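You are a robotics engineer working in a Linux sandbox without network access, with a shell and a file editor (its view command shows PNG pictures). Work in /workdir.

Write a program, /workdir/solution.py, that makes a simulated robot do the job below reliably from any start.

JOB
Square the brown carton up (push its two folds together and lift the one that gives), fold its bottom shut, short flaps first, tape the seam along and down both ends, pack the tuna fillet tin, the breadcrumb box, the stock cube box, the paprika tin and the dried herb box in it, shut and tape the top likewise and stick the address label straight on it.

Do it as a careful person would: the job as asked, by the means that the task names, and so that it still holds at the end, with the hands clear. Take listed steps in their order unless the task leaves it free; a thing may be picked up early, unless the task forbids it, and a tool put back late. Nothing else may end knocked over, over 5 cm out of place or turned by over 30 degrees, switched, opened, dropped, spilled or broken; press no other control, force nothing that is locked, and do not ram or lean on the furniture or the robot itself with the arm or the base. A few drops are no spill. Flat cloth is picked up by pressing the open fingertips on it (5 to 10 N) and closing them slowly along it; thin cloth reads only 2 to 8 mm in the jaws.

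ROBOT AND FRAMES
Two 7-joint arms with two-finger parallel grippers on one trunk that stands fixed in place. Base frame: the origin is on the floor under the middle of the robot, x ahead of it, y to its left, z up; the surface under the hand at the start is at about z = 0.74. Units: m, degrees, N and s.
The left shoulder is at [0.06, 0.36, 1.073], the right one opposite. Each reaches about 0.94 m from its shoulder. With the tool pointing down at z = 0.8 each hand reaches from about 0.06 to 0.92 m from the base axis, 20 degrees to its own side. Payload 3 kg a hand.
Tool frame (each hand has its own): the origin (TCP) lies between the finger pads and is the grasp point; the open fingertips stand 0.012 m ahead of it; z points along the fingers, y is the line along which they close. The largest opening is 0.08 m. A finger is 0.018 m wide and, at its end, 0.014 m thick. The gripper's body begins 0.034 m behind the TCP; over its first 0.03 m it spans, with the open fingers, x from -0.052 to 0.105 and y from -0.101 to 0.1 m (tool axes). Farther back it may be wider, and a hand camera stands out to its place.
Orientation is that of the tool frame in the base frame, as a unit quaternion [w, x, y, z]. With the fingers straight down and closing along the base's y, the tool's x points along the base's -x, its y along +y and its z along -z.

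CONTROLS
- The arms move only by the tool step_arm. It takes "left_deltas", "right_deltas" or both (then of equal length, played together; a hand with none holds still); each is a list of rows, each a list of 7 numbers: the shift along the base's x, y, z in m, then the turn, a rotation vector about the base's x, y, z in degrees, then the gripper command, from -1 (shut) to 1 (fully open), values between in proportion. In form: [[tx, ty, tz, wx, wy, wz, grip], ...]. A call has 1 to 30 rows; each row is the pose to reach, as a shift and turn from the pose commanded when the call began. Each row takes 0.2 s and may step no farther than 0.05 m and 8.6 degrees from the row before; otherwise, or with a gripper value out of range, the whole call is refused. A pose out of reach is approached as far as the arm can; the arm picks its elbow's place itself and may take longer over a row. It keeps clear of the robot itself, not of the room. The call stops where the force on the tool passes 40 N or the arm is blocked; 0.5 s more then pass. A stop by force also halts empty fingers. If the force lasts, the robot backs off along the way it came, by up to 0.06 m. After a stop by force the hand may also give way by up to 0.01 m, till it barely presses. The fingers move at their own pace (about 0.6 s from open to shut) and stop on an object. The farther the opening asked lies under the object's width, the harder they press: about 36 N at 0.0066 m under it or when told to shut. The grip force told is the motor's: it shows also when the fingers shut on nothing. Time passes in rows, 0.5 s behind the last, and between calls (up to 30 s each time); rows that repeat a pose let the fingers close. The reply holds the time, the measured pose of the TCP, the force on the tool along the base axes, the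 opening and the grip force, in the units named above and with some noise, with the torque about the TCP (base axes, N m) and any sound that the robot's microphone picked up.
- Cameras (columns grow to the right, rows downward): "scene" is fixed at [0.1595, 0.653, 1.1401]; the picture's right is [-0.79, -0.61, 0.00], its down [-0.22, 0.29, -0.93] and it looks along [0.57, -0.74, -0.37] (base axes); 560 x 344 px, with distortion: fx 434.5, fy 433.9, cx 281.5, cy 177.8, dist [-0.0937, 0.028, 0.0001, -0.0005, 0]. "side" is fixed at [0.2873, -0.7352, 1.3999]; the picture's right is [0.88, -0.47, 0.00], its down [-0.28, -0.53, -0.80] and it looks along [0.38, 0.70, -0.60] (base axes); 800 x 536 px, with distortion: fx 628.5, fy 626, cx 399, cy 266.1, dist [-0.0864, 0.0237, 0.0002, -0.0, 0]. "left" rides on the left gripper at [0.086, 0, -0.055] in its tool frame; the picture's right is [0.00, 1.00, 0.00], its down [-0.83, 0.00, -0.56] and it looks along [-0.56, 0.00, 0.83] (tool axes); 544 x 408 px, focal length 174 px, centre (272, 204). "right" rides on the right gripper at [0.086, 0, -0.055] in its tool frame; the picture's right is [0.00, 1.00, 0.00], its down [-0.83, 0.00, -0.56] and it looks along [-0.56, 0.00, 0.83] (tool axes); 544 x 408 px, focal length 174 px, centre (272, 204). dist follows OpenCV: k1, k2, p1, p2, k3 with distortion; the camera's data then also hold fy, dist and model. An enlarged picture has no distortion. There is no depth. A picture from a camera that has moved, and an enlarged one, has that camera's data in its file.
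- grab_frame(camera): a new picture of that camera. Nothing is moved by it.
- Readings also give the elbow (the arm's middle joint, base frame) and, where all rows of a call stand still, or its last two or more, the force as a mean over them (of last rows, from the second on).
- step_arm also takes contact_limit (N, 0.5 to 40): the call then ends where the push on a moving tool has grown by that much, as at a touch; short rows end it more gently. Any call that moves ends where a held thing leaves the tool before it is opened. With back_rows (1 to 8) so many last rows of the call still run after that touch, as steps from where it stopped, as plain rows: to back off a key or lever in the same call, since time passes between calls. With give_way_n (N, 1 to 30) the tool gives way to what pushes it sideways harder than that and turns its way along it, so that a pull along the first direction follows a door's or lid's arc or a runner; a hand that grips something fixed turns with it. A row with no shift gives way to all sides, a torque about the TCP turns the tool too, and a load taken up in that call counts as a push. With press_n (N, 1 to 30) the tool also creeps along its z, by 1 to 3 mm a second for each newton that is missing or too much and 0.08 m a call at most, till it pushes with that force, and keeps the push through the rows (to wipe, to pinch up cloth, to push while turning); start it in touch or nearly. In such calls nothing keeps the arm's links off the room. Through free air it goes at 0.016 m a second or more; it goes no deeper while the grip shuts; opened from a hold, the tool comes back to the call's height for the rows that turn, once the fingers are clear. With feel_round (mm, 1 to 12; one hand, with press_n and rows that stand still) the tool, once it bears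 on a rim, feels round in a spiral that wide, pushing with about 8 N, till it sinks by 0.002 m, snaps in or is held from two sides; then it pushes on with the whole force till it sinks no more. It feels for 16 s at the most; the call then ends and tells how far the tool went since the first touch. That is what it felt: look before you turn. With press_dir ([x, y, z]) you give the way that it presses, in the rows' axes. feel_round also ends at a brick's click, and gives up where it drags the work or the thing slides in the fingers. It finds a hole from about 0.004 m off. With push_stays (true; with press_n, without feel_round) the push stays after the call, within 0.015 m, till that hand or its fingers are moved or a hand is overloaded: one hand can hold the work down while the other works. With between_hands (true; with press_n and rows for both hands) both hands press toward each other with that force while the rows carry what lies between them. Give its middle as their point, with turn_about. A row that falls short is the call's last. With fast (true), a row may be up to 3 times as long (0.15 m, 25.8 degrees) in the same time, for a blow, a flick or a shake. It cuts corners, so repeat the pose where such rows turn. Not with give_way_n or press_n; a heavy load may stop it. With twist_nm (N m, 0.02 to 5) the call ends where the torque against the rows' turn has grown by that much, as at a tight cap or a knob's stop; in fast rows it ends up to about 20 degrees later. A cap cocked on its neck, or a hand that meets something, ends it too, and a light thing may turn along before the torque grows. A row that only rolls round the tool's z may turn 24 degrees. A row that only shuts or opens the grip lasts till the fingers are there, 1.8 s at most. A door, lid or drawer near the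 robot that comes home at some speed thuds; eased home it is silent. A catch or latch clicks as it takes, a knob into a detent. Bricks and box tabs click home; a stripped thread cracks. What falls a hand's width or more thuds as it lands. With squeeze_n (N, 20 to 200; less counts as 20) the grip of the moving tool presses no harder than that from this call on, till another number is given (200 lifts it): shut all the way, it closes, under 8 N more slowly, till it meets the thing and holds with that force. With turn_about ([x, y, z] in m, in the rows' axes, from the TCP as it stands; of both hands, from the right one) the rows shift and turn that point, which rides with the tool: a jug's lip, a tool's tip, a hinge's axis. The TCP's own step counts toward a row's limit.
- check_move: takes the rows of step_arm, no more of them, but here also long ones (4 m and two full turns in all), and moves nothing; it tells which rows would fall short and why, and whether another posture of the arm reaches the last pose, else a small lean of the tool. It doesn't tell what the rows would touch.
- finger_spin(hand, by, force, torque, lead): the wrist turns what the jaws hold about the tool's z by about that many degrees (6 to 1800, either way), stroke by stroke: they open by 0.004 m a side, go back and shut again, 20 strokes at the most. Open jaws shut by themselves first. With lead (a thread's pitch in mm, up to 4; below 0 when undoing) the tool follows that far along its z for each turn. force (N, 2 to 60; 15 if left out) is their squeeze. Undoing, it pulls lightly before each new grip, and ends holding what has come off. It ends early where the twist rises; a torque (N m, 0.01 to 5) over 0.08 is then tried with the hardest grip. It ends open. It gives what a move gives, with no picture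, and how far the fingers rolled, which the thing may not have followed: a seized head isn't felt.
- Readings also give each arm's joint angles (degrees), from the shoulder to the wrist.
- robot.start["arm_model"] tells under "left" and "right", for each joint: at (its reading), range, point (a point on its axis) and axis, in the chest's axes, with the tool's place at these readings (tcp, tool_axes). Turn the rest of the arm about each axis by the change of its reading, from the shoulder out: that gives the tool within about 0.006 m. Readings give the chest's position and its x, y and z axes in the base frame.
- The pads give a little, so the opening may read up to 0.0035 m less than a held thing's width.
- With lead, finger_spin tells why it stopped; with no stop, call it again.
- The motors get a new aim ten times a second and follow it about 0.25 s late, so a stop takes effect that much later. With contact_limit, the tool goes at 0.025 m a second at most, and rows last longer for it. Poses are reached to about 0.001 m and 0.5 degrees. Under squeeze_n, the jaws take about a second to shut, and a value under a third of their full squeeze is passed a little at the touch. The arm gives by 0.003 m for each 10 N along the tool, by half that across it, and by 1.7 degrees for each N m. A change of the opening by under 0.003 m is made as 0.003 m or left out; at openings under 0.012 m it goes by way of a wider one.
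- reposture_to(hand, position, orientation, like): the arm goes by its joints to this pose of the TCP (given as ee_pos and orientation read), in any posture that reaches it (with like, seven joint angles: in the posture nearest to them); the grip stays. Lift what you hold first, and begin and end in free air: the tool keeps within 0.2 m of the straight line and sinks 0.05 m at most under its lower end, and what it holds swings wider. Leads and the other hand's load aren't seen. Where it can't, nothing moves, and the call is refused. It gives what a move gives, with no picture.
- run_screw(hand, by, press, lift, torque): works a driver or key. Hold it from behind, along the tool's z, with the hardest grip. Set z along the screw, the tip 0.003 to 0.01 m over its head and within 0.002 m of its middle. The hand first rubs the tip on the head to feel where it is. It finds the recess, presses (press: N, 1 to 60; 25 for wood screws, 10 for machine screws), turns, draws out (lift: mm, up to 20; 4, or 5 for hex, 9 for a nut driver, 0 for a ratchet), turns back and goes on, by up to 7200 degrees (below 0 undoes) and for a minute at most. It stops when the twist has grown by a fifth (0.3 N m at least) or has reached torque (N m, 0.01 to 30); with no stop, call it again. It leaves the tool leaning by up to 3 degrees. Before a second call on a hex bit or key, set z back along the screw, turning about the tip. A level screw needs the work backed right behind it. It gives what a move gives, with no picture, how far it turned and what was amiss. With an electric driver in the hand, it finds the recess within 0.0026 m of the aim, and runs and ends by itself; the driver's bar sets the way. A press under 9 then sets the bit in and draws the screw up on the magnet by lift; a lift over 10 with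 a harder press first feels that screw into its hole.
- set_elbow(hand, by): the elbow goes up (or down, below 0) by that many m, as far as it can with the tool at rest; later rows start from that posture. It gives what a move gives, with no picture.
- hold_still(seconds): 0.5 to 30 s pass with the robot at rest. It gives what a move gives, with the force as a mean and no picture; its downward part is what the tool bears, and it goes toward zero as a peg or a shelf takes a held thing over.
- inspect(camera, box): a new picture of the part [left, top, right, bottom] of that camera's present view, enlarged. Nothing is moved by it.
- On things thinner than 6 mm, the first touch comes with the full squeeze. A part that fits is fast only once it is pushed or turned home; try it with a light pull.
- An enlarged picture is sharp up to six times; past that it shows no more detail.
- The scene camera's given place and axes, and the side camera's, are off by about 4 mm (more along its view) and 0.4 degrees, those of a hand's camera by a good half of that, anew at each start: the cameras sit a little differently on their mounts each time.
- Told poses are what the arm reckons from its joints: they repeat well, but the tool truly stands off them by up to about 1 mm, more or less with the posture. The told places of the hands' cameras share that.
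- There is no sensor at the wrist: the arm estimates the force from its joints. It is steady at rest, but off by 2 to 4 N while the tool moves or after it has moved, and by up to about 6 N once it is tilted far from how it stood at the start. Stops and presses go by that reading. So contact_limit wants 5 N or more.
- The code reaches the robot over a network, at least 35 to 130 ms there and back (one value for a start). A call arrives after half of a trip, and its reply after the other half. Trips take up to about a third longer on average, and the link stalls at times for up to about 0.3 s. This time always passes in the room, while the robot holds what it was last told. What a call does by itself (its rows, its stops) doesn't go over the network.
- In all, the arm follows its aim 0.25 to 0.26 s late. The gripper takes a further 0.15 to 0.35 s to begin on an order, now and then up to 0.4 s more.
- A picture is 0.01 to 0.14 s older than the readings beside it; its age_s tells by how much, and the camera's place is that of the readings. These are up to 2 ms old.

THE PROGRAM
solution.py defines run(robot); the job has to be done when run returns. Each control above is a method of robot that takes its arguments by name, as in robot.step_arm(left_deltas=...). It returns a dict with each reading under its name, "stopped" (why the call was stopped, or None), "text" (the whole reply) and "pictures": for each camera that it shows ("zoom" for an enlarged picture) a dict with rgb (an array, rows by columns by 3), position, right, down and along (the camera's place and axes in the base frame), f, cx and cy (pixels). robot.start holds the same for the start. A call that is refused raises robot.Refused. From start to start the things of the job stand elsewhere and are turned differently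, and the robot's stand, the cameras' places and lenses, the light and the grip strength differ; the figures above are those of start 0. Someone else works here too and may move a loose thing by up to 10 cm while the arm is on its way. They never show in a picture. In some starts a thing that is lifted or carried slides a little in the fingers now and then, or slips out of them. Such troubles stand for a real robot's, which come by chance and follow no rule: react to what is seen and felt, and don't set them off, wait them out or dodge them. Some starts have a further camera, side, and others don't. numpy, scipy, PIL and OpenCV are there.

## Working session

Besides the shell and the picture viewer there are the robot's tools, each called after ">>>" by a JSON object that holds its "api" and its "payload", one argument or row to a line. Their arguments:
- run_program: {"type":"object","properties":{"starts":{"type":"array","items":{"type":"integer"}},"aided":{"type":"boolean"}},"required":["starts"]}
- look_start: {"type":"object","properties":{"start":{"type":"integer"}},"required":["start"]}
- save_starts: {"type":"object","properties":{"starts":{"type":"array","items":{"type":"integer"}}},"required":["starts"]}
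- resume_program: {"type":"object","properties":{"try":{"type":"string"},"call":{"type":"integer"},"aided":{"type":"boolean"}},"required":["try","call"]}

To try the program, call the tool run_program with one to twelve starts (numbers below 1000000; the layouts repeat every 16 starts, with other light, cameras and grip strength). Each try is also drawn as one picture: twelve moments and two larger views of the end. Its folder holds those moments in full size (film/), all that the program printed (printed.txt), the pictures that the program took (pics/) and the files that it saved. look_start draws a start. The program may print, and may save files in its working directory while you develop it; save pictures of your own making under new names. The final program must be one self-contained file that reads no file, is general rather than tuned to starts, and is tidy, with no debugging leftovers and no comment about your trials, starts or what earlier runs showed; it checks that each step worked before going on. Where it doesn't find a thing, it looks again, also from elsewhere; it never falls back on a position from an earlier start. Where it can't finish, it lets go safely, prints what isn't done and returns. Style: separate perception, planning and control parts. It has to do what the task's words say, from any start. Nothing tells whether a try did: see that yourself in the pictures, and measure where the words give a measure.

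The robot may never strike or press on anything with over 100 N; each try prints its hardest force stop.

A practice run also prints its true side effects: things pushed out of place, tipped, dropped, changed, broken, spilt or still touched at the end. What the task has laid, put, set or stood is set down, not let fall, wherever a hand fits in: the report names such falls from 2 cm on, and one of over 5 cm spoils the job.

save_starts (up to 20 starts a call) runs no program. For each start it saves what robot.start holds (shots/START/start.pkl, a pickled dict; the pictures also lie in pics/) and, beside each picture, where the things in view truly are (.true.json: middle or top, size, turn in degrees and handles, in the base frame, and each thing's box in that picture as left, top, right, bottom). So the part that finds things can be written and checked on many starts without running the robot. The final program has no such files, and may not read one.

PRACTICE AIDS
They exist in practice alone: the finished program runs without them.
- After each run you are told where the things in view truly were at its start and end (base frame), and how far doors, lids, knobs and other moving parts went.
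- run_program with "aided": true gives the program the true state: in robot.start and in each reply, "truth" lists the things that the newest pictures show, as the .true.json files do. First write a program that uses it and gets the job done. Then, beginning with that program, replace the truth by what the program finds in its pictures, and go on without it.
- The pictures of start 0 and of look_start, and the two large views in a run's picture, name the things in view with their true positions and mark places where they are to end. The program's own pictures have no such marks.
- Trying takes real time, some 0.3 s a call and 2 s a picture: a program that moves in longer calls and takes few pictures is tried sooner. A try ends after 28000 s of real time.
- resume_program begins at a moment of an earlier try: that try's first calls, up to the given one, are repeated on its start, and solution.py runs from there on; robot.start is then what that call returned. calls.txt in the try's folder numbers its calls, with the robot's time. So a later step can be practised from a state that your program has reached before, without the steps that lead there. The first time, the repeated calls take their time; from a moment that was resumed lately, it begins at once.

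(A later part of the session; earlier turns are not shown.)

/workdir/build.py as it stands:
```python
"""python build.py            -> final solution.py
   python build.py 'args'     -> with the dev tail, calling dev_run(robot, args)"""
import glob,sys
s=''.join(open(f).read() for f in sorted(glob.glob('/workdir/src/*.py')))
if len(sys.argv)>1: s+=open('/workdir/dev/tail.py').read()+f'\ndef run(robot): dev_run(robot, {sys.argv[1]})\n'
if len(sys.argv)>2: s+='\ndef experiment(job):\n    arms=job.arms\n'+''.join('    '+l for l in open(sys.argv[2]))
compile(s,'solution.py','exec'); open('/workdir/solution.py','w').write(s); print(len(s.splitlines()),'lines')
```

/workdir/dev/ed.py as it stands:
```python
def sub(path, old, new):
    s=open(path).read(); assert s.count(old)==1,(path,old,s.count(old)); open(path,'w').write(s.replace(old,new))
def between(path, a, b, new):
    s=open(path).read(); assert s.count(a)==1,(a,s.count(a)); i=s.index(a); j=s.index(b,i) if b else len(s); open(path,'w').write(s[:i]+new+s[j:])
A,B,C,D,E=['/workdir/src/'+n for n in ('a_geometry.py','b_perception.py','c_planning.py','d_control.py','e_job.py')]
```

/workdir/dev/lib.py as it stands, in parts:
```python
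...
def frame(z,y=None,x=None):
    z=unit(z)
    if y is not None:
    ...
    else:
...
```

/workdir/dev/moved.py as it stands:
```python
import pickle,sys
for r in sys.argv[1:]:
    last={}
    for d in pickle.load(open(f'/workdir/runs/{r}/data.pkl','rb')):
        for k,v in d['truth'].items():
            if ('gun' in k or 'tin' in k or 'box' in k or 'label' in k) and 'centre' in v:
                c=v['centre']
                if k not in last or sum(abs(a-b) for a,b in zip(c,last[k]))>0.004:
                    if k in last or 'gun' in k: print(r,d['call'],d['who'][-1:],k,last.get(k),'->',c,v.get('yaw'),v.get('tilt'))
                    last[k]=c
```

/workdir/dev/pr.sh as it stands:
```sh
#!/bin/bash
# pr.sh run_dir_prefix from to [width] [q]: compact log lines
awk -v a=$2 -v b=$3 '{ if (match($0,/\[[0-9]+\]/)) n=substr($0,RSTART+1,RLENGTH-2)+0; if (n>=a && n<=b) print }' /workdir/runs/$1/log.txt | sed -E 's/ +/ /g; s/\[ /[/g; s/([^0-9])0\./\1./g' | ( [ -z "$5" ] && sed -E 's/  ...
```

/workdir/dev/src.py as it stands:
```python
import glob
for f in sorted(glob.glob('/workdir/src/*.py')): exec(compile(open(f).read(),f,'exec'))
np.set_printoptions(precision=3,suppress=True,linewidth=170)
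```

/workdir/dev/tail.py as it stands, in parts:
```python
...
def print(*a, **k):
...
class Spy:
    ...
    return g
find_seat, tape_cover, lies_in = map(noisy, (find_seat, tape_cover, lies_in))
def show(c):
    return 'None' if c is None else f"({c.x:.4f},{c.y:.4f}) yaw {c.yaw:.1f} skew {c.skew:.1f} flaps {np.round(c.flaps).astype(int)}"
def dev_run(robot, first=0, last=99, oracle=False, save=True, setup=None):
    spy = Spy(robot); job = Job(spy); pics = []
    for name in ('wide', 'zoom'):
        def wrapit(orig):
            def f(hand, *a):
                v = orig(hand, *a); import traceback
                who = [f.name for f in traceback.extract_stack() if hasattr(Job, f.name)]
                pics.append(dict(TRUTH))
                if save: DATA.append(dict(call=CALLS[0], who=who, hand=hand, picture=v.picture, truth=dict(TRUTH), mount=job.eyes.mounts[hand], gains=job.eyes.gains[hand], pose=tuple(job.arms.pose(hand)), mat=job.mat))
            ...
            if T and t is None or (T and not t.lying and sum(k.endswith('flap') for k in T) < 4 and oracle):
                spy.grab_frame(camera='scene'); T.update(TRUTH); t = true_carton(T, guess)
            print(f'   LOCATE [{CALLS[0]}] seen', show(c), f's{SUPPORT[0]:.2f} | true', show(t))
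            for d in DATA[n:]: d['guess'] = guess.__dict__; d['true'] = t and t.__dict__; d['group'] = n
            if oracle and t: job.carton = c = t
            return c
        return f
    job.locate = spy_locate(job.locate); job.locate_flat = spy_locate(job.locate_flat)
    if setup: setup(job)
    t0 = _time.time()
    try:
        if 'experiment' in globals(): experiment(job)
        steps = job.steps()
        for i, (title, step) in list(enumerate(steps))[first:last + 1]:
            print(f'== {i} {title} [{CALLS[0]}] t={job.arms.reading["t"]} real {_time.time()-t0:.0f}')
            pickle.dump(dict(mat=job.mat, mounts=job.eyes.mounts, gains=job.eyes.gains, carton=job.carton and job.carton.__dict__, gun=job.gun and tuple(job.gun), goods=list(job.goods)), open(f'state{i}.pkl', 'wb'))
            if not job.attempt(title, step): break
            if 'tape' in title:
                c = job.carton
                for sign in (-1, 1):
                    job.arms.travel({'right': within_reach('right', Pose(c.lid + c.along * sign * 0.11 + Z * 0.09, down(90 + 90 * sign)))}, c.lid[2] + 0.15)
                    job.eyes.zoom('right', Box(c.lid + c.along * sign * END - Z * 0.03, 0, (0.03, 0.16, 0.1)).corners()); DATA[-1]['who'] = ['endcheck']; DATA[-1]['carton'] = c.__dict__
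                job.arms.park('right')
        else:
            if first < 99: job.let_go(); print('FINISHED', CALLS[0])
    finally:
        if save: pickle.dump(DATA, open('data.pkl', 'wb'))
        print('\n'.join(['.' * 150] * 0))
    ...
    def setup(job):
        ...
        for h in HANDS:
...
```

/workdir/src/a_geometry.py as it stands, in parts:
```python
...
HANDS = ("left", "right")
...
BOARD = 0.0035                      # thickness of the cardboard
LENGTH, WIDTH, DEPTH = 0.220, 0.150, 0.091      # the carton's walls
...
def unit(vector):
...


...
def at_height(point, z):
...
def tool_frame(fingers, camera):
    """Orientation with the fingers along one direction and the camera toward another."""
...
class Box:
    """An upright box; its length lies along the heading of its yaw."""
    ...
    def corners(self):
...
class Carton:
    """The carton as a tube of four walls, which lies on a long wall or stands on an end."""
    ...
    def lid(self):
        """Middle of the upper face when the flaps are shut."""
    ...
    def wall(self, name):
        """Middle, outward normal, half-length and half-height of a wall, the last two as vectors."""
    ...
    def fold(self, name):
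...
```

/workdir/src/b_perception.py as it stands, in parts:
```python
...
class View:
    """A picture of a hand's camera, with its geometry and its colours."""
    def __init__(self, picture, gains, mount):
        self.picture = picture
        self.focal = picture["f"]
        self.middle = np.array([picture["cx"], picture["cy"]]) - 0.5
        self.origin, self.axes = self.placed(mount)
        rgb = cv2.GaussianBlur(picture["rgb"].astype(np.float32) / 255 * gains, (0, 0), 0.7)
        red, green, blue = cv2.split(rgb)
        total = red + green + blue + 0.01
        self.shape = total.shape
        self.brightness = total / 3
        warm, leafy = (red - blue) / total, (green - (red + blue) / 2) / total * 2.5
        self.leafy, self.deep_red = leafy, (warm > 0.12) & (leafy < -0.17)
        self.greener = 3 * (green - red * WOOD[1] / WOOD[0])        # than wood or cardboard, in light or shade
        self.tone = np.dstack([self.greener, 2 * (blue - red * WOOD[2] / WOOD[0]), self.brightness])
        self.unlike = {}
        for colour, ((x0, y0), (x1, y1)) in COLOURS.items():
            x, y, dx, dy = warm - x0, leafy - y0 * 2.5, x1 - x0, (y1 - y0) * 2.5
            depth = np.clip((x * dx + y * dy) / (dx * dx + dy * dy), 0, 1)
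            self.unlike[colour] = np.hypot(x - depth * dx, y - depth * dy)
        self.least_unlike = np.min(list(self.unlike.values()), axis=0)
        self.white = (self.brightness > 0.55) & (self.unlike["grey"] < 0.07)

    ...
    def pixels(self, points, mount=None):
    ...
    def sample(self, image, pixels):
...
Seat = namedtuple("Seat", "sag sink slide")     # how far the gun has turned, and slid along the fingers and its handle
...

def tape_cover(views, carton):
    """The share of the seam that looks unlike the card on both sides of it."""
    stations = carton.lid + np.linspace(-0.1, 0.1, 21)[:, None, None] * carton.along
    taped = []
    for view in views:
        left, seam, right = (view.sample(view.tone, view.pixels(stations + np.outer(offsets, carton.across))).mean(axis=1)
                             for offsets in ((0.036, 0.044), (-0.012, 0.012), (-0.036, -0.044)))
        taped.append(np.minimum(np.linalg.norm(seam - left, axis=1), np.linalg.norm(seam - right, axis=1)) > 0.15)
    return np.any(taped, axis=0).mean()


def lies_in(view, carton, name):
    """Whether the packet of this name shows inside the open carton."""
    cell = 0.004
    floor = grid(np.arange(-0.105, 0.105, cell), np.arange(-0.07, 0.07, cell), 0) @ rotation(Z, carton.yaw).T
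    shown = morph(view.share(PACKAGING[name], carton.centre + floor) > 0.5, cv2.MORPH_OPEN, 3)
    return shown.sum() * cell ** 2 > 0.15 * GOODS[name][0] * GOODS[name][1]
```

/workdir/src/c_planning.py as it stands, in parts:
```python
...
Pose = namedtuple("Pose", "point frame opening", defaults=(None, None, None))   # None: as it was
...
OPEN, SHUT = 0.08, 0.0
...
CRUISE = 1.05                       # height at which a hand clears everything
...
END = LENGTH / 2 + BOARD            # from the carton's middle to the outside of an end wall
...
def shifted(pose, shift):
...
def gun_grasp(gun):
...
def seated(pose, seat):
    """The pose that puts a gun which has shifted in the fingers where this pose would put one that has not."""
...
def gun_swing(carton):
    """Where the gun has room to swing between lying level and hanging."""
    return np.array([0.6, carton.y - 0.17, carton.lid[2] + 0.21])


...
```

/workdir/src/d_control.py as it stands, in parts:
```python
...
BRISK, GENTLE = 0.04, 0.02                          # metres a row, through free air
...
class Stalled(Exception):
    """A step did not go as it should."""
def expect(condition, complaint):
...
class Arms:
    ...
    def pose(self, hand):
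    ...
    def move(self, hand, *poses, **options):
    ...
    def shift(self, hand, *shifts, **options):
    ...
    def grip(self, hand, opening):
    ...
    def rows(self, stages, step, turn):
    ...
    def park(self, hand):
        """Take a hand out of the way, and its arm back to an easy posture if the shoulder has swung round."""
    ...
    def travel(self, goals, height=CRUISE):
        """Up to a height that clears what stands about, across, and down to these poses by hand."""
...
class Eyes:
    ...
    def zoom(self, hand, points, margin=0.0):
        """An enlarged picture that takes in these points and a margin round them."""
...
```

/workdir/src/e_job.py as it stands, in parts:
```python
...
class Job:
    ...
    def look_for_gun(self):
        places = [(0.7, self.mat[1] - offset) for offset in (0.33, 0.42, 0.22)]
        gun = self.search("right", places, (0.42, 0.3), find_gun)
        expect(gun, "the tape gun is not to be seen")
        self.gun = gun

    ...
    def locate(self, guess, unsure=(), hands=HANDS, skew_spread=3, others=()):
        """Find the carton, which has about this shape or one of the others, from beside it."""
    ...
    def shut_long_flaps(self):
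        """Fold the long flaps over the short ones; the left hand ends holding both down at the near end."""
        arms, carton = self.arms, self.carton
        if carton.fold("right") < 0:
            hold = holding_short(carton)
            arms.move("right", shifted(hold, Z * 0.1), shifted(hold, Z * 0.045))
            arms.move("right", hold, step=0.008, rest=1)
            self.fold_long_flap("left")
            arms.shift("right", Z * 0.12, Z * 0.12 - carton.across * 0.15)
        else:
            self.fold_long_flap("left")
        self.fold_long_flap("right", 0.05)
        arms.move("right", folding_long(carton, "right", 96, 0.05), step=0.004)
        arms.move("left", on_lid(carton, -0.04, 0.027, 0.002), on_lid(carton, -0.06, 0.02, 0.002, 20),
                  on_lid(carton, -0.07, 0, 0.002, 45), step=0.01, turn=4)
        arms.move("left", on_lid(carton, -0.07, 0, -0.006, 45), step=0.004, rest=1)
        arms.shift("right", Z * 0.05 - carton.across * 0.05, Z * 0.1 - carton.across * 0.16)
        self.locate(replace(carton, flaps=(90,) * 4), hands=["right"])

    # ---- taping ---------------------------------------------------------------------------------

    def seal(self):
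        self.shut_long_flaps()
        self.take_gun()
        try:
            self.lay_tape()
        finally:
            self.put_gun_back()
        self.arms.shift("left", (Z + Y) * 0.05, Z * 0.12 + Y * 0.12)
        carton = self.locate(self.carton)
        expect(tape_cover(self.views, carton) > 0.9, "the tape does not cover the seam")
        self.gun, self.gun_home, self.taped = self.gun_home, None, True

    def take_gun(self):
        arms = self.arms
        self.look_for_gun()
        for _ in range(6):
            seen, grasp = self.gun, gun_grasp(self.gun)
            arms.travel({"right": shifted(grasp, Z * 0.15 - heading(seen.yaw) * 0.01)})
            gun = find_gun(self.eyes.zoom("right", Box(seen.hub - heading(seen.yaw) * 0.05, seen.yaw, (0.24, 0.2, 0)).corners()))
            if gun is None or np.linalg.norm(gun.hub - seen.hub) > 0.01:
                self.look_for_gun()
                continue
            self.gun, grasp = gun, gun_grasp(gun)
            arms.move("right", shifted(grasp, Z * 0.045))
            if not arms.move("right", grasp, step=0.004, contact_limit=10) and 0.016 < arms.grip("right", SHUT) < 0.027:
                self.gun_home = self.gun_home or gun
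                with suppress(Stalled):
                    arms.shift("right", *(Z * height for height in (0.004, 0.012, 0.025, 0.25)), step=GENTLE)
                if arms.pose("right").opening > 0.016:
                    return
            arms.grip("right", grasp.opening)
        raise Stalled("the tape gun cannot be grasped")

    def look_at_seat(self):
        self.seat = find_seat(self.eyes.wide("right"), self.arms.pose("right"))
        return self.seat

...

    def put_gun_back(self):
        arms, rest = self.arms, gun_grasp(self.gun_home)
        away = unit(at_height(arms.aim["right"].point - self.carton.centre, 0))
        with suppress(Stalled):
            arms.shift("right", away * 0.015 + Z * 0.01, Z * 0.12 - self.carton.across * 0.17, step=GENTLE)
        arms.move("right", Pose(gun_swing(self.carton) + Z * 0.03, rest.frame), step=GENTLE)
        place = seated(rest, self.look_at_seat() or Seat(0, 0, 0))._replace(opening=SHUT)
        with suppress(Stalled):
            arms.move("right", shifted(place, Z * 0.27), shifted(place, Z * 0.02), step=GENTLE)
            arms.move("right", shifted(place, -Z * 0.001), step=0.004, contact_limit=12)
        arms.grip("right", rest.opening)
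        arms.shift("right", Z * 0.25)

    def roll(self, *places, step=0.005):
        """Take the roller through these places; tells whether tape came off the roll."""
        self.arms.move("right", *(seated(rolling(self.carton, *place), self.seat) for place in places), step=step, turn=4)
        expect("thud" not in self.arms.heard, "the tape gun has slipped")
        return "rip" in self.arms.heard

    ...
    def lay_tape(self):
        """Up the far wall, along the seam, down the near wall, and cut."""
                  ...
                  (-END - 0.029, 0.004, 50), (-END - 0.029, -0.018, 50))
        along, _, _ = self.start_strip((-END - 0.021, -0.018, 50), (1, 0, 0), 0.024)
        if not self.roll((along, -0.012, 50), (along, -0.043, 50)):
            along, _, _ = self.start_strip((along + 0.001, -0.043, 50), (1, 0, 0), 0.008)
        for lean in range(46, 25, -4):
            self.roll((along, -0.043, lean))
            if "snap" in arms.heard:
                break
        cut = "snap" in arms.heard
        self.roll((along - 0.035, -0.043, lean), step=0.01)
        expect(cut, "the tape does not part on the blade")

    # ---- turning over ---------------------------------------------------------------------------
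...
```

View /workdir/v/a.png

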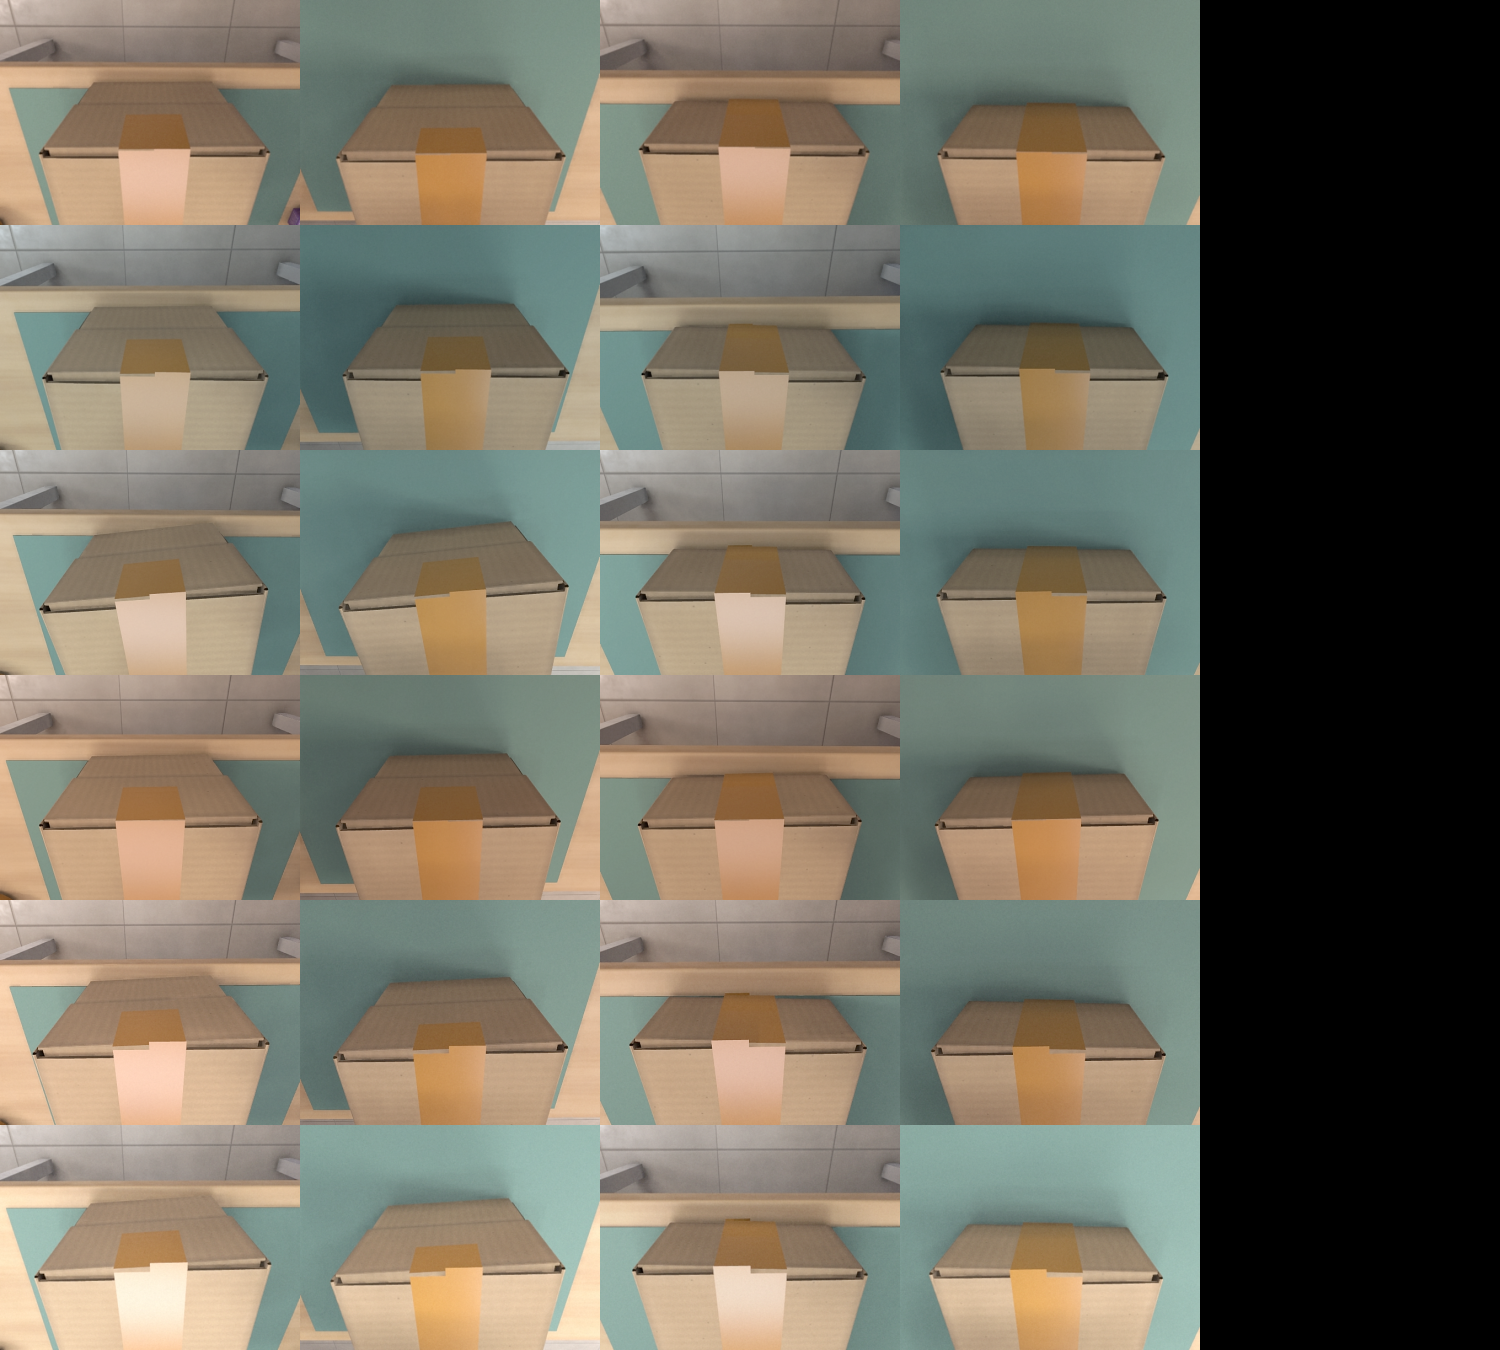

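```bash
cd /workdir && for r in runs/07[6-9]_* runs/080_*; do grep -E "^\s+\[[0-9]+\].*(left the tool|thud)" $r/log.txt | while read -r l; do n=$(echo "$l" | sed -E 's/^\[([0-9]+)\].*/\1/'); echo "$r"; for k in $((n-3)) $((n-2)) $((n-1)) $n; do t=$(grep "^$k " $r/calls.txt | cut -d' ' -f2); echo "   t=$t $(grep -E "^\s+\[$k\]" $r/log.txt | sed -E 's/ q[-0-9,]+//' | cut -c1-125)"; done; done; done
```

```text
runs/076_start1
   t=222.4   [102] lay_tape R p[ 0.792 -0.349  1.119] F[ 0 -1 -5] o22 
   t=222.4 
   t=224.3   [104] roll R p[ 0.792 -0.323  1.049] F[-1 -2 -4] o22 
   t=225.2   [105] roll R p[ 0.783 -0.322  1.05 ] F[ 1 -2  0] o22 heard: thud 
runs/076_start12
   t=789.2   [377] pick R p[ 0.576 -0.069  0.794] F[-2  1  2] o78 
   t=791.1   [378] pick R p[ 0.575 -0.069  0.768] F[-1  1  2] o78 
   t=793.1   [379] pick R p[ 0.575 -0.069  0.768] F[-1  1  2] o65 
   t=794.8   [380] pick R p[ 0.574 -0.069  0.836] F[-2 -1  0] o14 stopped in row 5 (right hand): the held thing left the tool; the comma
runs/078_start6
   t=1186.0   [529] pick R p[0.694 0.072 0.845] F[ 0  0 -1] o34 g35 
   t=1188.3   [530] put R p[ 0.655 -0.088  0.9  ] F[-1 -2 -1] o34 g35 
   t=1190.9   [531] put R p[ 0.66  -0.247  0.849] F[ 2 -3  3] o34 g35 stopped in row 7 (right hand): the force on the tool passed its lim
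   t=1193.8   [532] put R p[0.692 0.073 0.899] F[-1 -2 -2] o0 g20 heard: thud stopped in row 12 (right hand): the held thing left the too
runs/078_start6
   t=1234.3   [547] pick R p[0.688 0.06  0.765] F[-1 -2 -2] o50 g0 
   t=1236.2   [548] pick R p[0.688 0.06  0.765] F[-1 -2 -2] o34 g35 
   t=1237.9   [549] pick R p[0.689 0.06  0.845] F[ 1 -1 -1] o34 g35 
   t=1239.3   [550] put R p[0.68 0.02 0.9 ] F[ 0 -2 -1] o0 g19 heard: thud stopped in row 4 (right hand): the held thing left the tool; t
runs/078_start6
   t=1348.9   [596] pick R p[0.689 0.067 0.765] F[-1  0 -1] o34 g35 
   t=1350.6   [597] pick R p[0.689 0.067 0.845] F[ 0  0 -2] o34 g35 
   t=1352.8   [598] put R p[ 0.659 -0.088  0.9  ] F[ 0 -1 -1] o34 g35 
   t=1354.1   [599] put R p[ 0.659 -0.2    0.901] F[-1  0 -1] o0 g27 heard: thud stopped in row 3 (right hand): the held thing left the t
runs/079_start12
   t=457.2   [216] pick R p[0.595 0.072 0.791] F[-2  1  0] o69 g0 
   t=460.0   [217] pick R p[0.595 0.072 0.765] F[-1  0  1] o69 g0 
   t=462.0   [218] pick R p[0.595 0.071 0.765] F[0 2 1] o55 g44 
   t=463.7   [219] pick R p[0.595 0.072 0.846] F[-3 -1  2] o0 g0 stopped in row 5 (right hand): the held thing left the tool; the comman
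runs/079_start12
   t=703.8   [328] pick L p[ 0.571 -0.065  0.795] F[0 0 0] o80 g0 
   t=705.8   [329] pick L p[ 0.571 -0.065  0.769] F[2 1 0] o80 g0 
   t=707.8   [330] pick L p[ 0.571 -0.065  0.769] F[1 1 0] o65 g43 
   t=709.3   [331] pick L p[ 0.571 -0.065  0.847] F[1 2 0] o22 g0 stopped in row 5 (left hand): the held thing left the tool; the comman
runs/079_start12
   t=1140.4   [540] stick_label L p[ 0.723 -0.006  0.828] F[0 3 2] o25 g0 
   t=1142.2   [541] stick_label L p[ 0.762 -0.007  0.828] F[-1  3  0] o25 g0 
   t=1144.1   [542] stick_label L p[ 0.762 -0.008  0.834] F[-3  3  8] o0 g42 
   t=1146.0   [543] stick_label L p[ 0.73  -0.007  0.85 ] F[ 0  1 -2] o0 g31 stopped in row 8 (left hand): the held thing left the tool; 
runs/079_start2
   t=618.4   [286] pick L p[0.803 0.175 0.77 ] F[-1  1  1] o56 g0 
   t=620.4   [287] pick L p[0.803 0.175 0.77 ] F[-1  1  1] o41 g42 
   t=622.1   [288] pick L p[0.803 0.175 0.85 ] F[0 1 0] o41 g42 
   t=624.4   [289] put L p[0.703 0.149 0.9  ] F[-1  0 -1] o0 g31 heard: thud stopped in row 8 (left hand): the held thing left the tool;
runs/080_start0
   t=786.1   [367] take_gun R p[ 0.707 -0.549  0.817] F[1 1 1] o50 g0 
   t=789.1   [368] take_gun R p[ 0.707 -0.549  0.771] F[0 1 2] o50 g0 
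   t=791.1   [369] take_gun R p[ 0.707 -0.549  0.772] F[1 1 1] o22 g36 
   t=794.3   [370] take_gun R p[ 0.707 -0.549  0.933] F[ 1  1 -1] o0 g27 stopped in row 11 (right hand): the held thing left the tool; t
runs/080_start13
   t=528.3   [253] pick R p[0.563 0.083 0.789] F[0 0 0] o80 g0 
   t=530.3   [254] pick R p[0.564 0.083 0.764] F[-1 -1 -1] o80 g0 
   t=532.2   [255] pick R p[0.563 0.083 0.764] F[-1 -1 -1] o67 g43 
   t=533.9   [256] pick R p[0.563 0.083 0.838] F[0 0 0] o17 g0 stopped in row 5 (right hand): the held thing left the tool; the commande
runs/080_start13
   t=765.5   [362] pick R p[ 0.609 -0.023  0.794] F[-1 -1  1] o56 g0 
   t=767.4   [363] pick R p[ 0.609 -0.024  0.768] F[-2  0  0] o56 g0 
   t=769.4   [364] pick R p[ 0.608 -0.024  0.768] F[-1  0  0] o41 g43 
   t=771.2   [365] pick R p[ 0.609 -0.024  0.849] F[ 0  2 -1] o32 g0 heard: thud stopped in row 5 (right hand): the held thing left the 
runs/080_start13
   t=1013.9   [472] take_gun R p[ 0.747 -0.657  0.816] F[1 0 0] o50 g0 
   t=1016.9   [473] take_gun R p[ 0.746 -0.657  0.771] F[-1 -1  0] o50 g0 
   t=1018.8   [474] take_gun R p[ 0.746 -0.657  0.772] F[-1  2  1] o22 g43 
   t=1021.0   [475] take_gun R p[ 0.747 -0.657  0.841] F[ 0 -1  0] o0 g21 stopped in row 6 (right hand): the held thing left the tool; th
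```

```bash
cd /workdir && python dev/moved.py 080_start0 080_start13 | grep gun | cut -c1-160; grep -n "== 1[34]" runs/080_start7/log.txt; dev/pr.sh 080_start7 330 430 150 | grep -v start_strip | grep -v " roll " | head -70; cat dev/e1.py
```

```text
080_start0 8 ['search'] red tape gun None -> [0.737, -0.535, 0.769] 0.0 0
080_start0 116 ['look_at_seat'] red tape gun [0.737, -0.535, 0.769] -> [0.812, -0.243, 1.089] -3.0 90
080_start0 128 ['look_at_seat'] red tape gun [0.812, -0.243, 1.089] -> [0.8, -0.208, 1.056] 7.0 91
080_start0 170 ['look_at_seat'] red tape gun [0.8, -0.208, 1.056] -> [0.632, -0.364, 1.147] 1.0 0
080_start0 215 ['search'] red tape gun [0.632, -0.364, 1.147] -> [0.738, -0.533, 0.769] 1.0 0
080_start0 373 ['take_gun'] breadcrumb box [0.589, -0.197, 0.766] -> [0.591, -0.199, 0.766] 179.0 5
080_start0 373 ['take_gun'] paprika tin [0.647, -0.208, 0.793] -> [0.648, -0.211, 0.793] -91.0 5
080_start0 384 ['look_at_seat'] red tape gun [0.738, -0.533, 0.769] -> [0.818, -0.234, 1.014] -1.0 90
080_start0 396 ['look_at_seat'] red tape gun [0.818, -0.234, 1.014] -> [0.806, -0.2, 0.981] -5.0 90
080_start0 437 ['look_at_seat'] red tape gun [0.806, -0.2, 0.981] -> [0.632, -0.352, 1.075] 1.0 0
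080_start0 455 ['search'] red tape gun [0.632, -0.352, 1.075] -> [0.739, -0.531, 0.769] 1.0 0
080_start13 5 ['survey'] red tape gun None -> [0.777, -0.635, 0.769] 7.0 0
080_start13 104 ['look_at_seat'] red tape gun [0.777, -0.635, 0.769] -> [0.81, -0.34, 1.09] 1.0 90
080_start13 115 ['look_at_seat'] red tape gun [0.81, -0.34, 1.09] -> [0.8, -0.307, 1.057] -3.0 90
080_start13 157 ['look_at_seat'] red tape gun [0.8, -0.307, 1.057] -> [0.629, -0.461, 1.147] 8.0 0
080_start13 202 ['search'] red tape gun [0.629, -0.461, 1.147] -> [0.776, -0.635, 0.769] 8.0 0
080_start13 485 ['look_at_seat'] red tape gun [0.776, -0.635, 0.769] -> [0.818, -0.328, 1.015] 0.0 90
080_start13 496 ['look_at_seat'] red tape gun [0.818, -0.328, 1.015] -> [0.808, -0.295, 0.982] 1.0 90
080_start13 536 ['look_at_seat'] red tape gun [0.808, -0.295, 0.982] -> [0.63, -0.449, 1.075] 9.0 0
080_start13 553 ['search'] red tape gun [0.63, -0.449, 1.075] -> [0.776, -0.636, 0.769] 9.0 0
312:== 13 shut and tape the top [333] t=719.6 real 690
404:== 14 lay the label on the carton [428] t=911.1 real 1082
 [330] locate L p[.63 -.126 1.11 ] F[-1 3 3] o80 g0 R p[.629 -.467 1.111] F[2 -1 0] o80 g0 
 [333] locate L p[.629 -.026 1.11 ] F[1 3 1] o80 g0 
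 LOCATE [333] seen (.6365,-.2957) yaw -.1 skew 88.7 flaps [61 -83 61 -84] s.96 | true (.6380,-.2960) yaw .0 skew 88.8 flaps [61 -84 62 -84]
== 13 shut and tape the top [333] t=719.6 real 690
 [334] shut_long_flaps R p[.636 -.337 .891] F[0 -1 1] o80 g0 
 [335] shut_long_flaps R p[.636 -.337 .847] F[0 -2 3] o80 g0 
 [336] fold_long_flap L p[.639 -.146 .82 ] F[-1 5 2] o60 g0 
 [337] fold_long_flap L p[.638 -.252 .874] F[-2 8 4] o60 g0 
 [338] fold_long_flap L p[.639 -.264 .854] F[-1 6 6] o60 g1 
 [339] shut_long_flaps R p[.635 -.486 .967] F[0 -1 1] o80 g0 
 [340] fold_long_flap R p[.677 -.503 .943] F[0 -3 0] o60 g0 
 [341] fold_long_flap R p[.684 -.446 .82 ] F[1 -3 1] o60 g0 
 [342] fold_long_flap R p[.685 -.341 .874] F[2 -6 2] o60 g0 
 [343] fold_long_flap R p[.685 -.329 .854] F[2 -5 5] o60 g0 
 [344] shut_long_flaps R p[.685 -.329 .852] F[-2 -6 12] o60 g0 
 [345] shut_long_flaps L p[.566 -.294 .855] F[-1 3 3] o60 g1 
 [346] shut_long_flaps L p[.565 -.294 .852] F[-2 2 9] o60 g0 
 [347] shut_long_flaps R p[.684 -.487 .947] F[0 -2 1] o60 g0 
 [348] locate R p[.643 -.47 1.087] F[0 -2 0] o80 g0 
 [349] locate R p[.636 -.467 1.11 ] F[0 -2 0] o80 g0 
 LOCATE [350] seen (.6373,-.2997) yaw -.5 skew 88.5 flaps [90 90 90 90] s.94 | true (.6385,-.3000) yaw -1.0 skew 88.9 flaps [90 90 90 90]
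 [351] search R p[.659 -.611 1.05 ] F[0 -1 1] o80 g0 
 [353] take_gun R p[.73 -.655 .922] F[0 -1 0] o50 g0 
 [355] take_gun R p[.74 -.653 .817] F[1 -2 1] o50 g0 
 [356] take_gun R p[.74 -.654 .771] F[0 -1 2] o50 g0 
 [357] take_gun R p[.741 -.654 .772] F[0 -2 1] o22 g28 
 [358] take_gun R p[.741 -.653 1.021] F[0 -2 -4] o22 g28 
 [359] lay_tape R p[.599 -.471 1.047] F[1 -3 -4] o22 g28 
 [360] lay_tape R p[.793 -.335 1.046] F[1 -2 -4] o22 g28 
 find_seat [361] [.019 -.002 . ]
 find_seat [372] [.217 -.002 . ]
 [385] lay_tape L p[.566 -.195 .896] F[0 4 -1] o60 g0 
 [386] lay_tape L p[.658 -.242 .856] F[-3 5 2] o60 g0 
 [387] lay_tape L p[.657 -.242 .852] F[-6 5 15] o60 g0 
 [411] put_gun_back R p[.397 -.47 1.075] F[2 -2 -4] o22 g28 
 [412] put_gun_back R p[.6 -.471 1.077] F[0 -2 -4] o22 g28 
 find_seat [413] [.023 -.003 . ]
 [414] put_gun_back R p[.741 -.653 .789] F[1 -2 -3] o22 g28 
 [415] put_gun_back R p[.742 -.654 .772] F[-1 -1 3] o22 g28 
 [416] put_gun_back R p[.741 -.654 .772] F[0 -1 1] o50 g0 
 [417] put_gun_back R p[.742 -.653 1.018] F[0 0 0] o50 g0 
 [418] seal L p[.658 -.123 .964] F[-2 2 1] o60 g0 
 [419] locate L p[.637 -.13 1.11 ] F[1 2 1] o80 g0 R p[.638 -.471 1.11 ] F[0 -1 1] o80 g0 
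 [422] locate L p[.637 -.029 1.11 ] F[-1 4 2] o80 g0 
 LOCATE [422] seen (.6372,-.2958) yaw -.2 skew 88.7 flaps [90 90 90 90] s.83 | true (.6385,-.2960) yaw .0 skew 88.8 flaps [90 90 90 90]
 tape_cover [422] 1.0
 [423] R p[.528 -.296 .927] F[0 -2 1] o80 g0 
 [425] R p[.72 -.297 .987] F[-1 -2 1] o80 g0 
 [426] R p[.747 -.297 .927] F[0 -1 1] o80 g0 
 [428] R p[.64 -.622 1.081] F[0 -2 1] o80 g0 
== 14 lay the label on the carton [428] t=911.1 real 1082
 [429] search L p[.68 .07 1.05] F[0 1 0] o80 g0 
rest=arms.aim['right']
def pic(tag):
    job.eyes.wide('right'); t=TRUTH.get('red tape gun'); print('  ',tag,t and (t['centre'],t['tilt'],t['foot_top_z']),arms.reading['right_wrist_torque'],arms.reading['right_grasp_force'],arms.reading['right_opening'])
for dx,dz in ((0,0),(0.004,0),(0.004,0.005),(0.004,-0.005),(0.004,-0.009),(0.004,0.009)):
    arms.grip('right',0.05); g=shifted(rest,X*dx+Z*dz)._replace(opening=0.05)
    arms.move('right',g,step=0.004,rest=1); arms.grip('right',0); print(dx,dz)
    arms.shift('right',Z*0.02,step=0.003,rest=2); pic('slow')
    arms.shift('right',Z*0.1,step=0.05,rest=2); pic('brisk')
    arms.move('right',Pose(g.point+Z*0.04),Pose(g.point-Z*0.001),step=0.008,rest=1); pic('down')
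```

```bash
cd /workdir && cat > dev/t_end.py <<'EOF'
import pickle,sys,glob
exec(open('/workdir/dev/src.py').read())
np.set_printoptions(precision=2)
for r in sorted(glob.glob('/workdir/runs/07[789]_*')+glob.glob('/workdir/runs/08*')):
  o=[]
  for d in pickle.load(open(f'{r}/data.pkl','rb')):
    if d['who']==['endcheck']:
        c=Carton(**d['carton']); v=View(d['picture'],d['gains'],d['mount']); name='far' if d['pose'][0][0]>c.x else 'near'
        mid,out,half,h=c.wall(name); rgb=cv2.GaussianBlur(d['picture']['rgb'].astype(np.float32)/255*d['gains'],(0,0),1)
        warm=(rgb[...,0]-rgb[...,2])/(rgb.sum(2)+.01)
        st=mid+out*BOARD/2+np.outer([0.032,0.022,0.012,0.004,-0.018,-0.028],Z)[:,None]
        l,s,rr=(v.sample(warm,v.pixels(st+np.outer(of,c.slant))).mean(axis=1) for of in ((0.036,0.044),(-0.012,0.012),(-0.036,-0.044)))
        o.append(np.round(100*(s-np.maximum(l,rr))).astype(int))
  print(r[-12:],*o)
EOF
python dev/t_end.py
```

```text
s/077_start1 [19 18 18 17  0  1] [18 17 16 16  0  0] [18 16 17 16 18 19] [16 17 15 15 12 12]
s/077_start5 [18 17 16 16 10  0] [18 17 16  7  0  0] [17 16 16 16 18 18] [17 16 15 15 12 11]
/078_start11 [18 16 16 15  4  0] [18 18 17 16  0  0] [16 16 15 15 18 19] [17 16 16 15 13 12]
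/078_start14 [19 18 18 17  0  0] [18 17 16  0  0  0] [17 17 16 16 19 19] [18 17 16 15 12 12]
s/078_start3 [17 17 17 16  1  0] [18 16 16 15  3  0] [17 16 17 16 18 17] [17 17 16 15 13 12]
s/078_start6 [19 18 18 17  0  0] [17 16 15 14  4  0]
/079_start12 [17 16 16 16  0  0] [17 16 15 15  0  0] [16 16 16 16 18 17] [16 15 15 14 13 11]
s/079_start2 [18 18 17 17  0 -1] [18 19 18 16  0 -1] [17 17 17 15 19 18] [18 18 17 16 14 12]
s/079_start4 [18 17 16 16  0 -1] [19 17 17 16  1  0] [17 17 16 17 17 18] [18 17 16 15 12 11]
s/079_start6 [19 18 17 17  0  0] [18 16 15 14  2  0] [17 18 17 16 19 18] [17 17 15 15 14 12]
s/080_start0 [17 16 16 15  0  0] [18 17 16  0  0  0] [17 17 16 16 18 18] [17 16 15 15 13 11]
/080_start10 [16 15 15 14  0  0] [18 17 17  0 -1  0] [16 16 16 15 18 17] [17 16 15 14 12 12]
/080_start13 [16 16 15 14  0  0] [18 17 15  0  0  0] [16 15 16 15 17 17] [16 15 15 15 12 10]
s/080_start7 [17 16 16 16  0  0] [17 15 15 14  1  0] [17 16 16 15 18 18] [17 15 15 14 12 11]
s/080_start8 [17 16 16 15  0  0] [16 16 15 14  0  0] [16 15 15 15 17 17] [16 15 15 14 11 11]
s/080_start9 [18 16 16 15  3  0] [17 16 14 14  1  0] [17 16 16 16 18 18] [15 15 14 15 12 11]
```

```bash
cd /workdir && cat > /tmp/e.py <<'EOF'
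exec(open('/workdir/dev/ed.py').read())
sub(B,"self.leafy, self.deep_red = leafy, (warm > 0.12) & (leafy < -0.17)","self.warm, self.leafy, self.deep_red = warm, leafy, (warm > 0.12) & (leafy < -0.17)")
between(B,'def tape_cover(','def lies_in(','''def across_strip(view, image, stations, across):
    """What an image shows at these stations of the tape's lane, and on the card to either side."""
    return (view.sample(image, view.pixels(stations[:, None] + np.outer(offsets, across))).mean(axis=1)
            for offsets in ((-0.012, 0.012), (0.036, 0.044), (-0.036, -0.044)))


def seam_is_taped(views, carton):
    stations, taped = carton.lid + np.outer(np.linspace(-0.1, 0.1, 21), carton.along), []
    for view in views:
        lane, *sides = across_strip(view, view.tone, stations, carton.across)
        taped.append(np.min([np.linalg.norm(lane - side, axis=1) for side in sides], axis=0) > 0.15)
    return np.any(taped, axis=0).mean() > 0.9


def end_is_taped(view, carton, name):
    middle, outward, _, _ = carton.wall(name)
    lane, *sides = across_strip(view, view.warm, middle + outward * BOARD / 2 + np.outer((0.032, 0.015), Z), carton.slant)
    return np.all(lane - np.max(sides, axis=0) > 0.06)


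''')
sub(C,'''    return np.array([0.6, carton.y - 0.17, carton.lid[2] + 0.21])
''','''    return np.array([0.6, carton.y - 0.21, carton.lid[2] + 0.21])


def over_end(carton, name):
    """The hand with its camera out beyond an end wall."""
    outward = carton.wall(name)[1]
    return Pose(carton.lid + outward * END + Z * 0.09, tool_frame(-Z, outward))
''')
between(E,'    def seal(self):','    def take_gun(self):','''    def seal(self):
        self.return_gun()
        if not (min(self.carton.fold(hand) for hand in HANDS) > 80 and self.looks_taped()):
            self.shut_long_flaps()
            self.take_gun()
            try:
                self.lay_tape()
            finally:
                self.put_gun_down()
            self.arms.shift("left", (Z + Y) * 0.05, Z * 0.12 + Y * 0.12)
            self.return_gun()
            expect(self.looks_taped(), "the tape does not cover the seam and both ends")
        self.taped = True

    def looks_taped(self):
        carton = self.locate(replace(self.carton, flaps=(90,) * 4))
        taped = seam_is_taped(self.views, carton)
        for name in ("near", "far") if taped else ():
            self.arms.travel({"right": over_end(carton, name)}, carton.lid[2] + 0.15)
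            wall = Box(carton.wall(name)[0] + Z * 0.02, carton.yaw, (0.03, WIDTH, DEPTH))
            taped &= end_is_taped(self.eyes.zoom("right", wall.corners()), carton, name)
        self.arms.park("right")
        return taped

    def return_gun(self):
        """If the gun has been moved, see that it lies where it was taken from."""
        for _ in range(3) if self.gun_home else ():
            self.look_for_gun()
            if np.linalg.norm(self.gun.hub - self.gun_home.hub) < 0.025 and abs(self.gun.yaw - self.gun_home.yaw) < 12:
                self.gun_home = None
                break
            self.take_gun()
            self.put_gun_down()
        expect(self.gun_home is None, "the tape gun is not back in its place")

''')
between(E,'    def put_gun_back(self):','    def roll(self,','''    def put_gun_down(self):
        """Lay the gun where it was taken from, or take the hand away if it has fallen."""
        arms, rest = self.arms, gun_grasp(self.gun_home)
        if arms.aim["right"].frame[2, 2] > -0.9:
            away = unit(at_height(arms.aim["right"].point - self.carton.centre, 0))
            with suppress(Stalled):
                arms.shift("right", away * 0.015 + Z * 0.01, Z * 0.12 - self.carton.across * 0.2, step=GENTLE)
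            with suppress(Stalled):
                arms.move("right", Pose(gun_swing(self.carton) + Z * 0.03, rest.frame), step=GENTLE)
        if arms.pose("right").opening > 0.016:
            place = seated(rest, self.look_at_seat() or Seat(0, 0, 0))._replace(opening=SHUT)
            with suppress(Stalled):
                arms.move("right", shifted(place, Z * 0.2), shifted(place, Z * 0.02), step=GENTLE)
                arms.move("right", shifted(place, -Z * 0.001), step=0.004, contact_limit=12)
        arms.grip("right", rest.opening)
        arms.travel({"right": Pose(at_height(arms.aim["right"].point, CRUISE), rest.frame)})

''')
sub(E,'''        cut = "snap" in arms.heard
        self.roll((along - 0.035, -0.043, lean), step=0.01)
        expect(cut, "the tape does not part on the blade")
''','''        self.roll((along - 0.035, -0.043, lean), step=0.01)
''')
sub(E,'''for offset in (0.33, 0.42, 0.22)]''','''for offset in (0.33, 0.22, 0.42, 0.1)]''')
T='/workdir/dev/tail.py'
between(T,"            if 'tape' in title:","        else:\n            if first < 99","")
sub(T,"find_seat, tape_cover, lies_in = map(noisy, (find_seat, tape_cover, lies_in))","find_seat, seam_is_taped, end_is_taped, lies_in, find_gun = map(noisy, (find_seat, seam_is_taped, end_is_taped, lies_in, find_gun))")
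sub(T,"def dev_run(robot, first=0, last=99, oracle=False, save=True, setup=None):","""def injector(job, drops):
    '''drops: list of (method name, nth play in it, share of its rows): the held thing is let fall there.'''
    import traceback; orig = job.arms.play; counts = {}
    def play(rows, options):
        who = [f.name for f in traceback.extract_stack() if hasattr(Job, f.name)][-1]
        counts[who] = counts.get(who, 0) + 1
        for name, n, share in drops:
            if name == who and n == counts[who]:
                orig(rows[:max(1, round(share * len(rows)))], options); hand = next(iter(rows[0])); a = job.arms.aim[hand]
                print(f'!! drop in {who} {n} at', a.point)
                orig([{hand: a._replace(opening=min(job.arms.pose(hand).opening + 0.014, 0.08))}] * 6, {})
                if 'label' in who: orig([{hand: job.arms.aim[hand]._replace(point=a.point - a.frame[:, 2] * k * 0.01)} for k in (1, 2, 3, 3, 3)], {})
                orig([{hand: job.arms.aim[hand]._replace(opening=0.0)}] * 4, {})
                raise Stalled('the held thing left the tool')
        return orig(rows, options)
    job.arms.play = play
def dev_run(robot, first=0, last=99, oracle=False, save=True, setup=None, drops=None):""")
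sub(T,"    if setup: setup(job)\n","""    if setup: setup(job)
    if drops:
        key = next(t for t in robot.start['truth'] if t['name'] == 'brown carton')['centre']
        chosen = min(drops, key=lambda k: np.hypot(k[0] - key[0], k[1] - key[1])); chosen = drops[chosen]
        last = chosen[0]; injector(job, chosen[1:])
""")
EOF
python /tmp/e.py; python - <<'EOF'
import pickle
for s in range(16):
    import json,glob
    f=glob.glob(f'/workdir/shots/{s}/*.true.json')+glob.glob(f'/workdir/shots/{s}/pics/*.true.json')
    c=[t for x in f for t in (lambda j:j if isinstance(j,list) else j.get('things',j))(json.load(open(x))) if t['name']=='brown carton']
    print(s,c[0].get('centre',c[0]) if c else None,end='; ')
EOF
grep -n "stand_up" runs/080_start7/log.txt | cut -c1-120
```

```text
0 [0.739, -0.123, 0.744]; 1 [0.673, -0.21, 0.744]; 2 [0.71, -0.24, 0.744]; 3 [0.683, -0.232, 0.744]; 4 [0.693, -0.178, 0.744]; 5 [0.621, -0.209, 0.744]; 6 [0.659, -0.235, 0.744]; 7 [0.701, -0.222, 0.744]; 8 [0.636, -0.11, 0.744]; 9 [0.653, -0.238, 0.744]; 10 [0.698, -0.211, 0.744]; 11 [0.675, -0.288, 0.744]; 12 [0.678, -0.299, 0.744]; 13 [0.752, -0.209, 0.744]; 14 [0.692, -0.336, 0.744]; 15 [0.701, -0.223, 0.744]; 35:  [39] stand_up L p[0.636 0.025 1.11 ] F[ 0  1 -2] o80 g0 q-1,17,31,97,10,60,-67 R p[ 0.48  -0.358  1.022] F[ 1 -1  0
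36:  [40] stand_up R p[ 0.542 -0.36   0.908] F[ 0 -2 -1] o80 g0 q-78,-70,102,153,161,42,-183 
37:  [41] stand_up R p[ 0.549 -0.361  0.922] F[ 0 -2 -1] o6 g27 q-78,-70,100,153,160,42,-182 
38:  [42] stand_up R p[ 0.715 -0.368  1.01 ] F[0 0 0] o3 g28 q-123,-56,100,95,56,79,-119 
39:  [43] stand_up R p[ 0.627 -0.371  0.99 ] F[ 1 -2  0] o3 g28 q-107,-65,86,115,65,82,-48 
40:  [44] stand_up R p[ 0.627 -0.37   0.975] F[ 0 -1  2] o3 g28 q-108,-65,88,116,66,81,-48 stopped in row 7 (right hand)
41:  [45] stand_up R p[ 0.627 -0.37   0.975] F[ 0 -1  1] o40 g0 q-108,-65,88,116,66,81,-48 
42:  [46] stand_up R p[ 0.627 -0.371  1.045] F[ 1 -1  0] o40 g0 q-107,-62,82,112,61,87,-46 
43:  [47] stand_up R p[ 0.64 -0.62  1.08] F[ 2 -1  0] o40 g0 q-143,-51,93,94,51,85,-94 
44:  [48] stand_up R p[ 0.64  -0.619  1.08 ] F[ 2 -1  1] o40 g0 q-9,16,-17,97,5,68,-67 
```

```bash
cd /workdir && cat > /tmp/e.py <<'EOF'
exec(open('/workdir/dev/ed.py').read())
between(E,'    def seal(self):','    def looks_taped(self):','''    def seal(self):
        self.return_gun()
        if min(self.carton.fold(hand) for hand in HANDS) < 65 or not self.looks_taped():
            self.shut_long_flaps()
            any(self.use_gun() for _ in range(3))
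            self.arms.shift("left", (Z + Y) * 0.05, Z * 0.12 + Y * 0.12)
            self.return_gun()
            expect(self.looks_taped(), "the tape does not cover the seam and both ends")
        self.taped = True

    def use_gun(self):
        """Tape the flaps that the left hand holds down; tells whether the gun got to the end."""
        self.locate(replace(self.carton, flaps=(90,) * 4), hands=["right"])
        self.take_gun()
        try:
            self.lay_tape()
            return True
        except Stalled as trouble:
            print(f"Trying again: {trouble}.")
            return False
        finally:
            self.put_gun_down()

''')
sub(E,'''        arms.shift("right", Z * 0.05 - carton.across * 0.05, Z * 0.1 - carton.across * 0.16)
        self.locate(replace(carton, flaps=(90,) * 4), hands=["right"])
''','''        arms.shift("right", Z * 0.05 - carton.across * 0.05, Z * 0.1 - carton.across * 0.16)
''')
EOF
python /tmp/e.py; python build.py 'drops={(0.701,-0.222):(4,("stand_up",4,0.5),("lay_tape",1,0.35),("put_gun_down",5,0.9)),(0.739,-0.123):(4,("stand_up",4,0.8),("lay_tape",1,0.6)),(0.636,-0.11):(4,("stand_up",5,0.6),("lay_tape",2,0.9)),(0.692,-0.336):(4,("stand_up",4,0.3),("put_gun_down",3,0.15))}'; grep -n "lay_tape\|put_gun" runs/080_start7/log.txt | head -5 | cut -c1-100
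```

```text
2052 lines
99:  [108] lay_tape R p[ 0.6   -0.488  1.12 ] F[ 1 -3 -4] o22 g28 q-13,18,-22,99,58,107,20 
100:  [109] lay_tape R p[ 0.789 -0.354  1.119] F[ 3 -3 -5] o22 g28 q-11,48,-10,65,90,108,61 
125:  [134] lay_tape L p[ 0.569 -0.209  0.97 ] F[-1  3  1] o60 g0 q57,34,-6,105,23,-3,-16 
126:  [135] lay_tape L p[ 0.656 -0.259  0.93 ] F[-2  4  0] o60 g0 q23,62,32,62,15,34,-68 
127:  [136] lay_tape L p[ 0.655 -0.261  0.926] F[-5  4 15] o60 g0 q23,62,33,62,15,34,-69 
```

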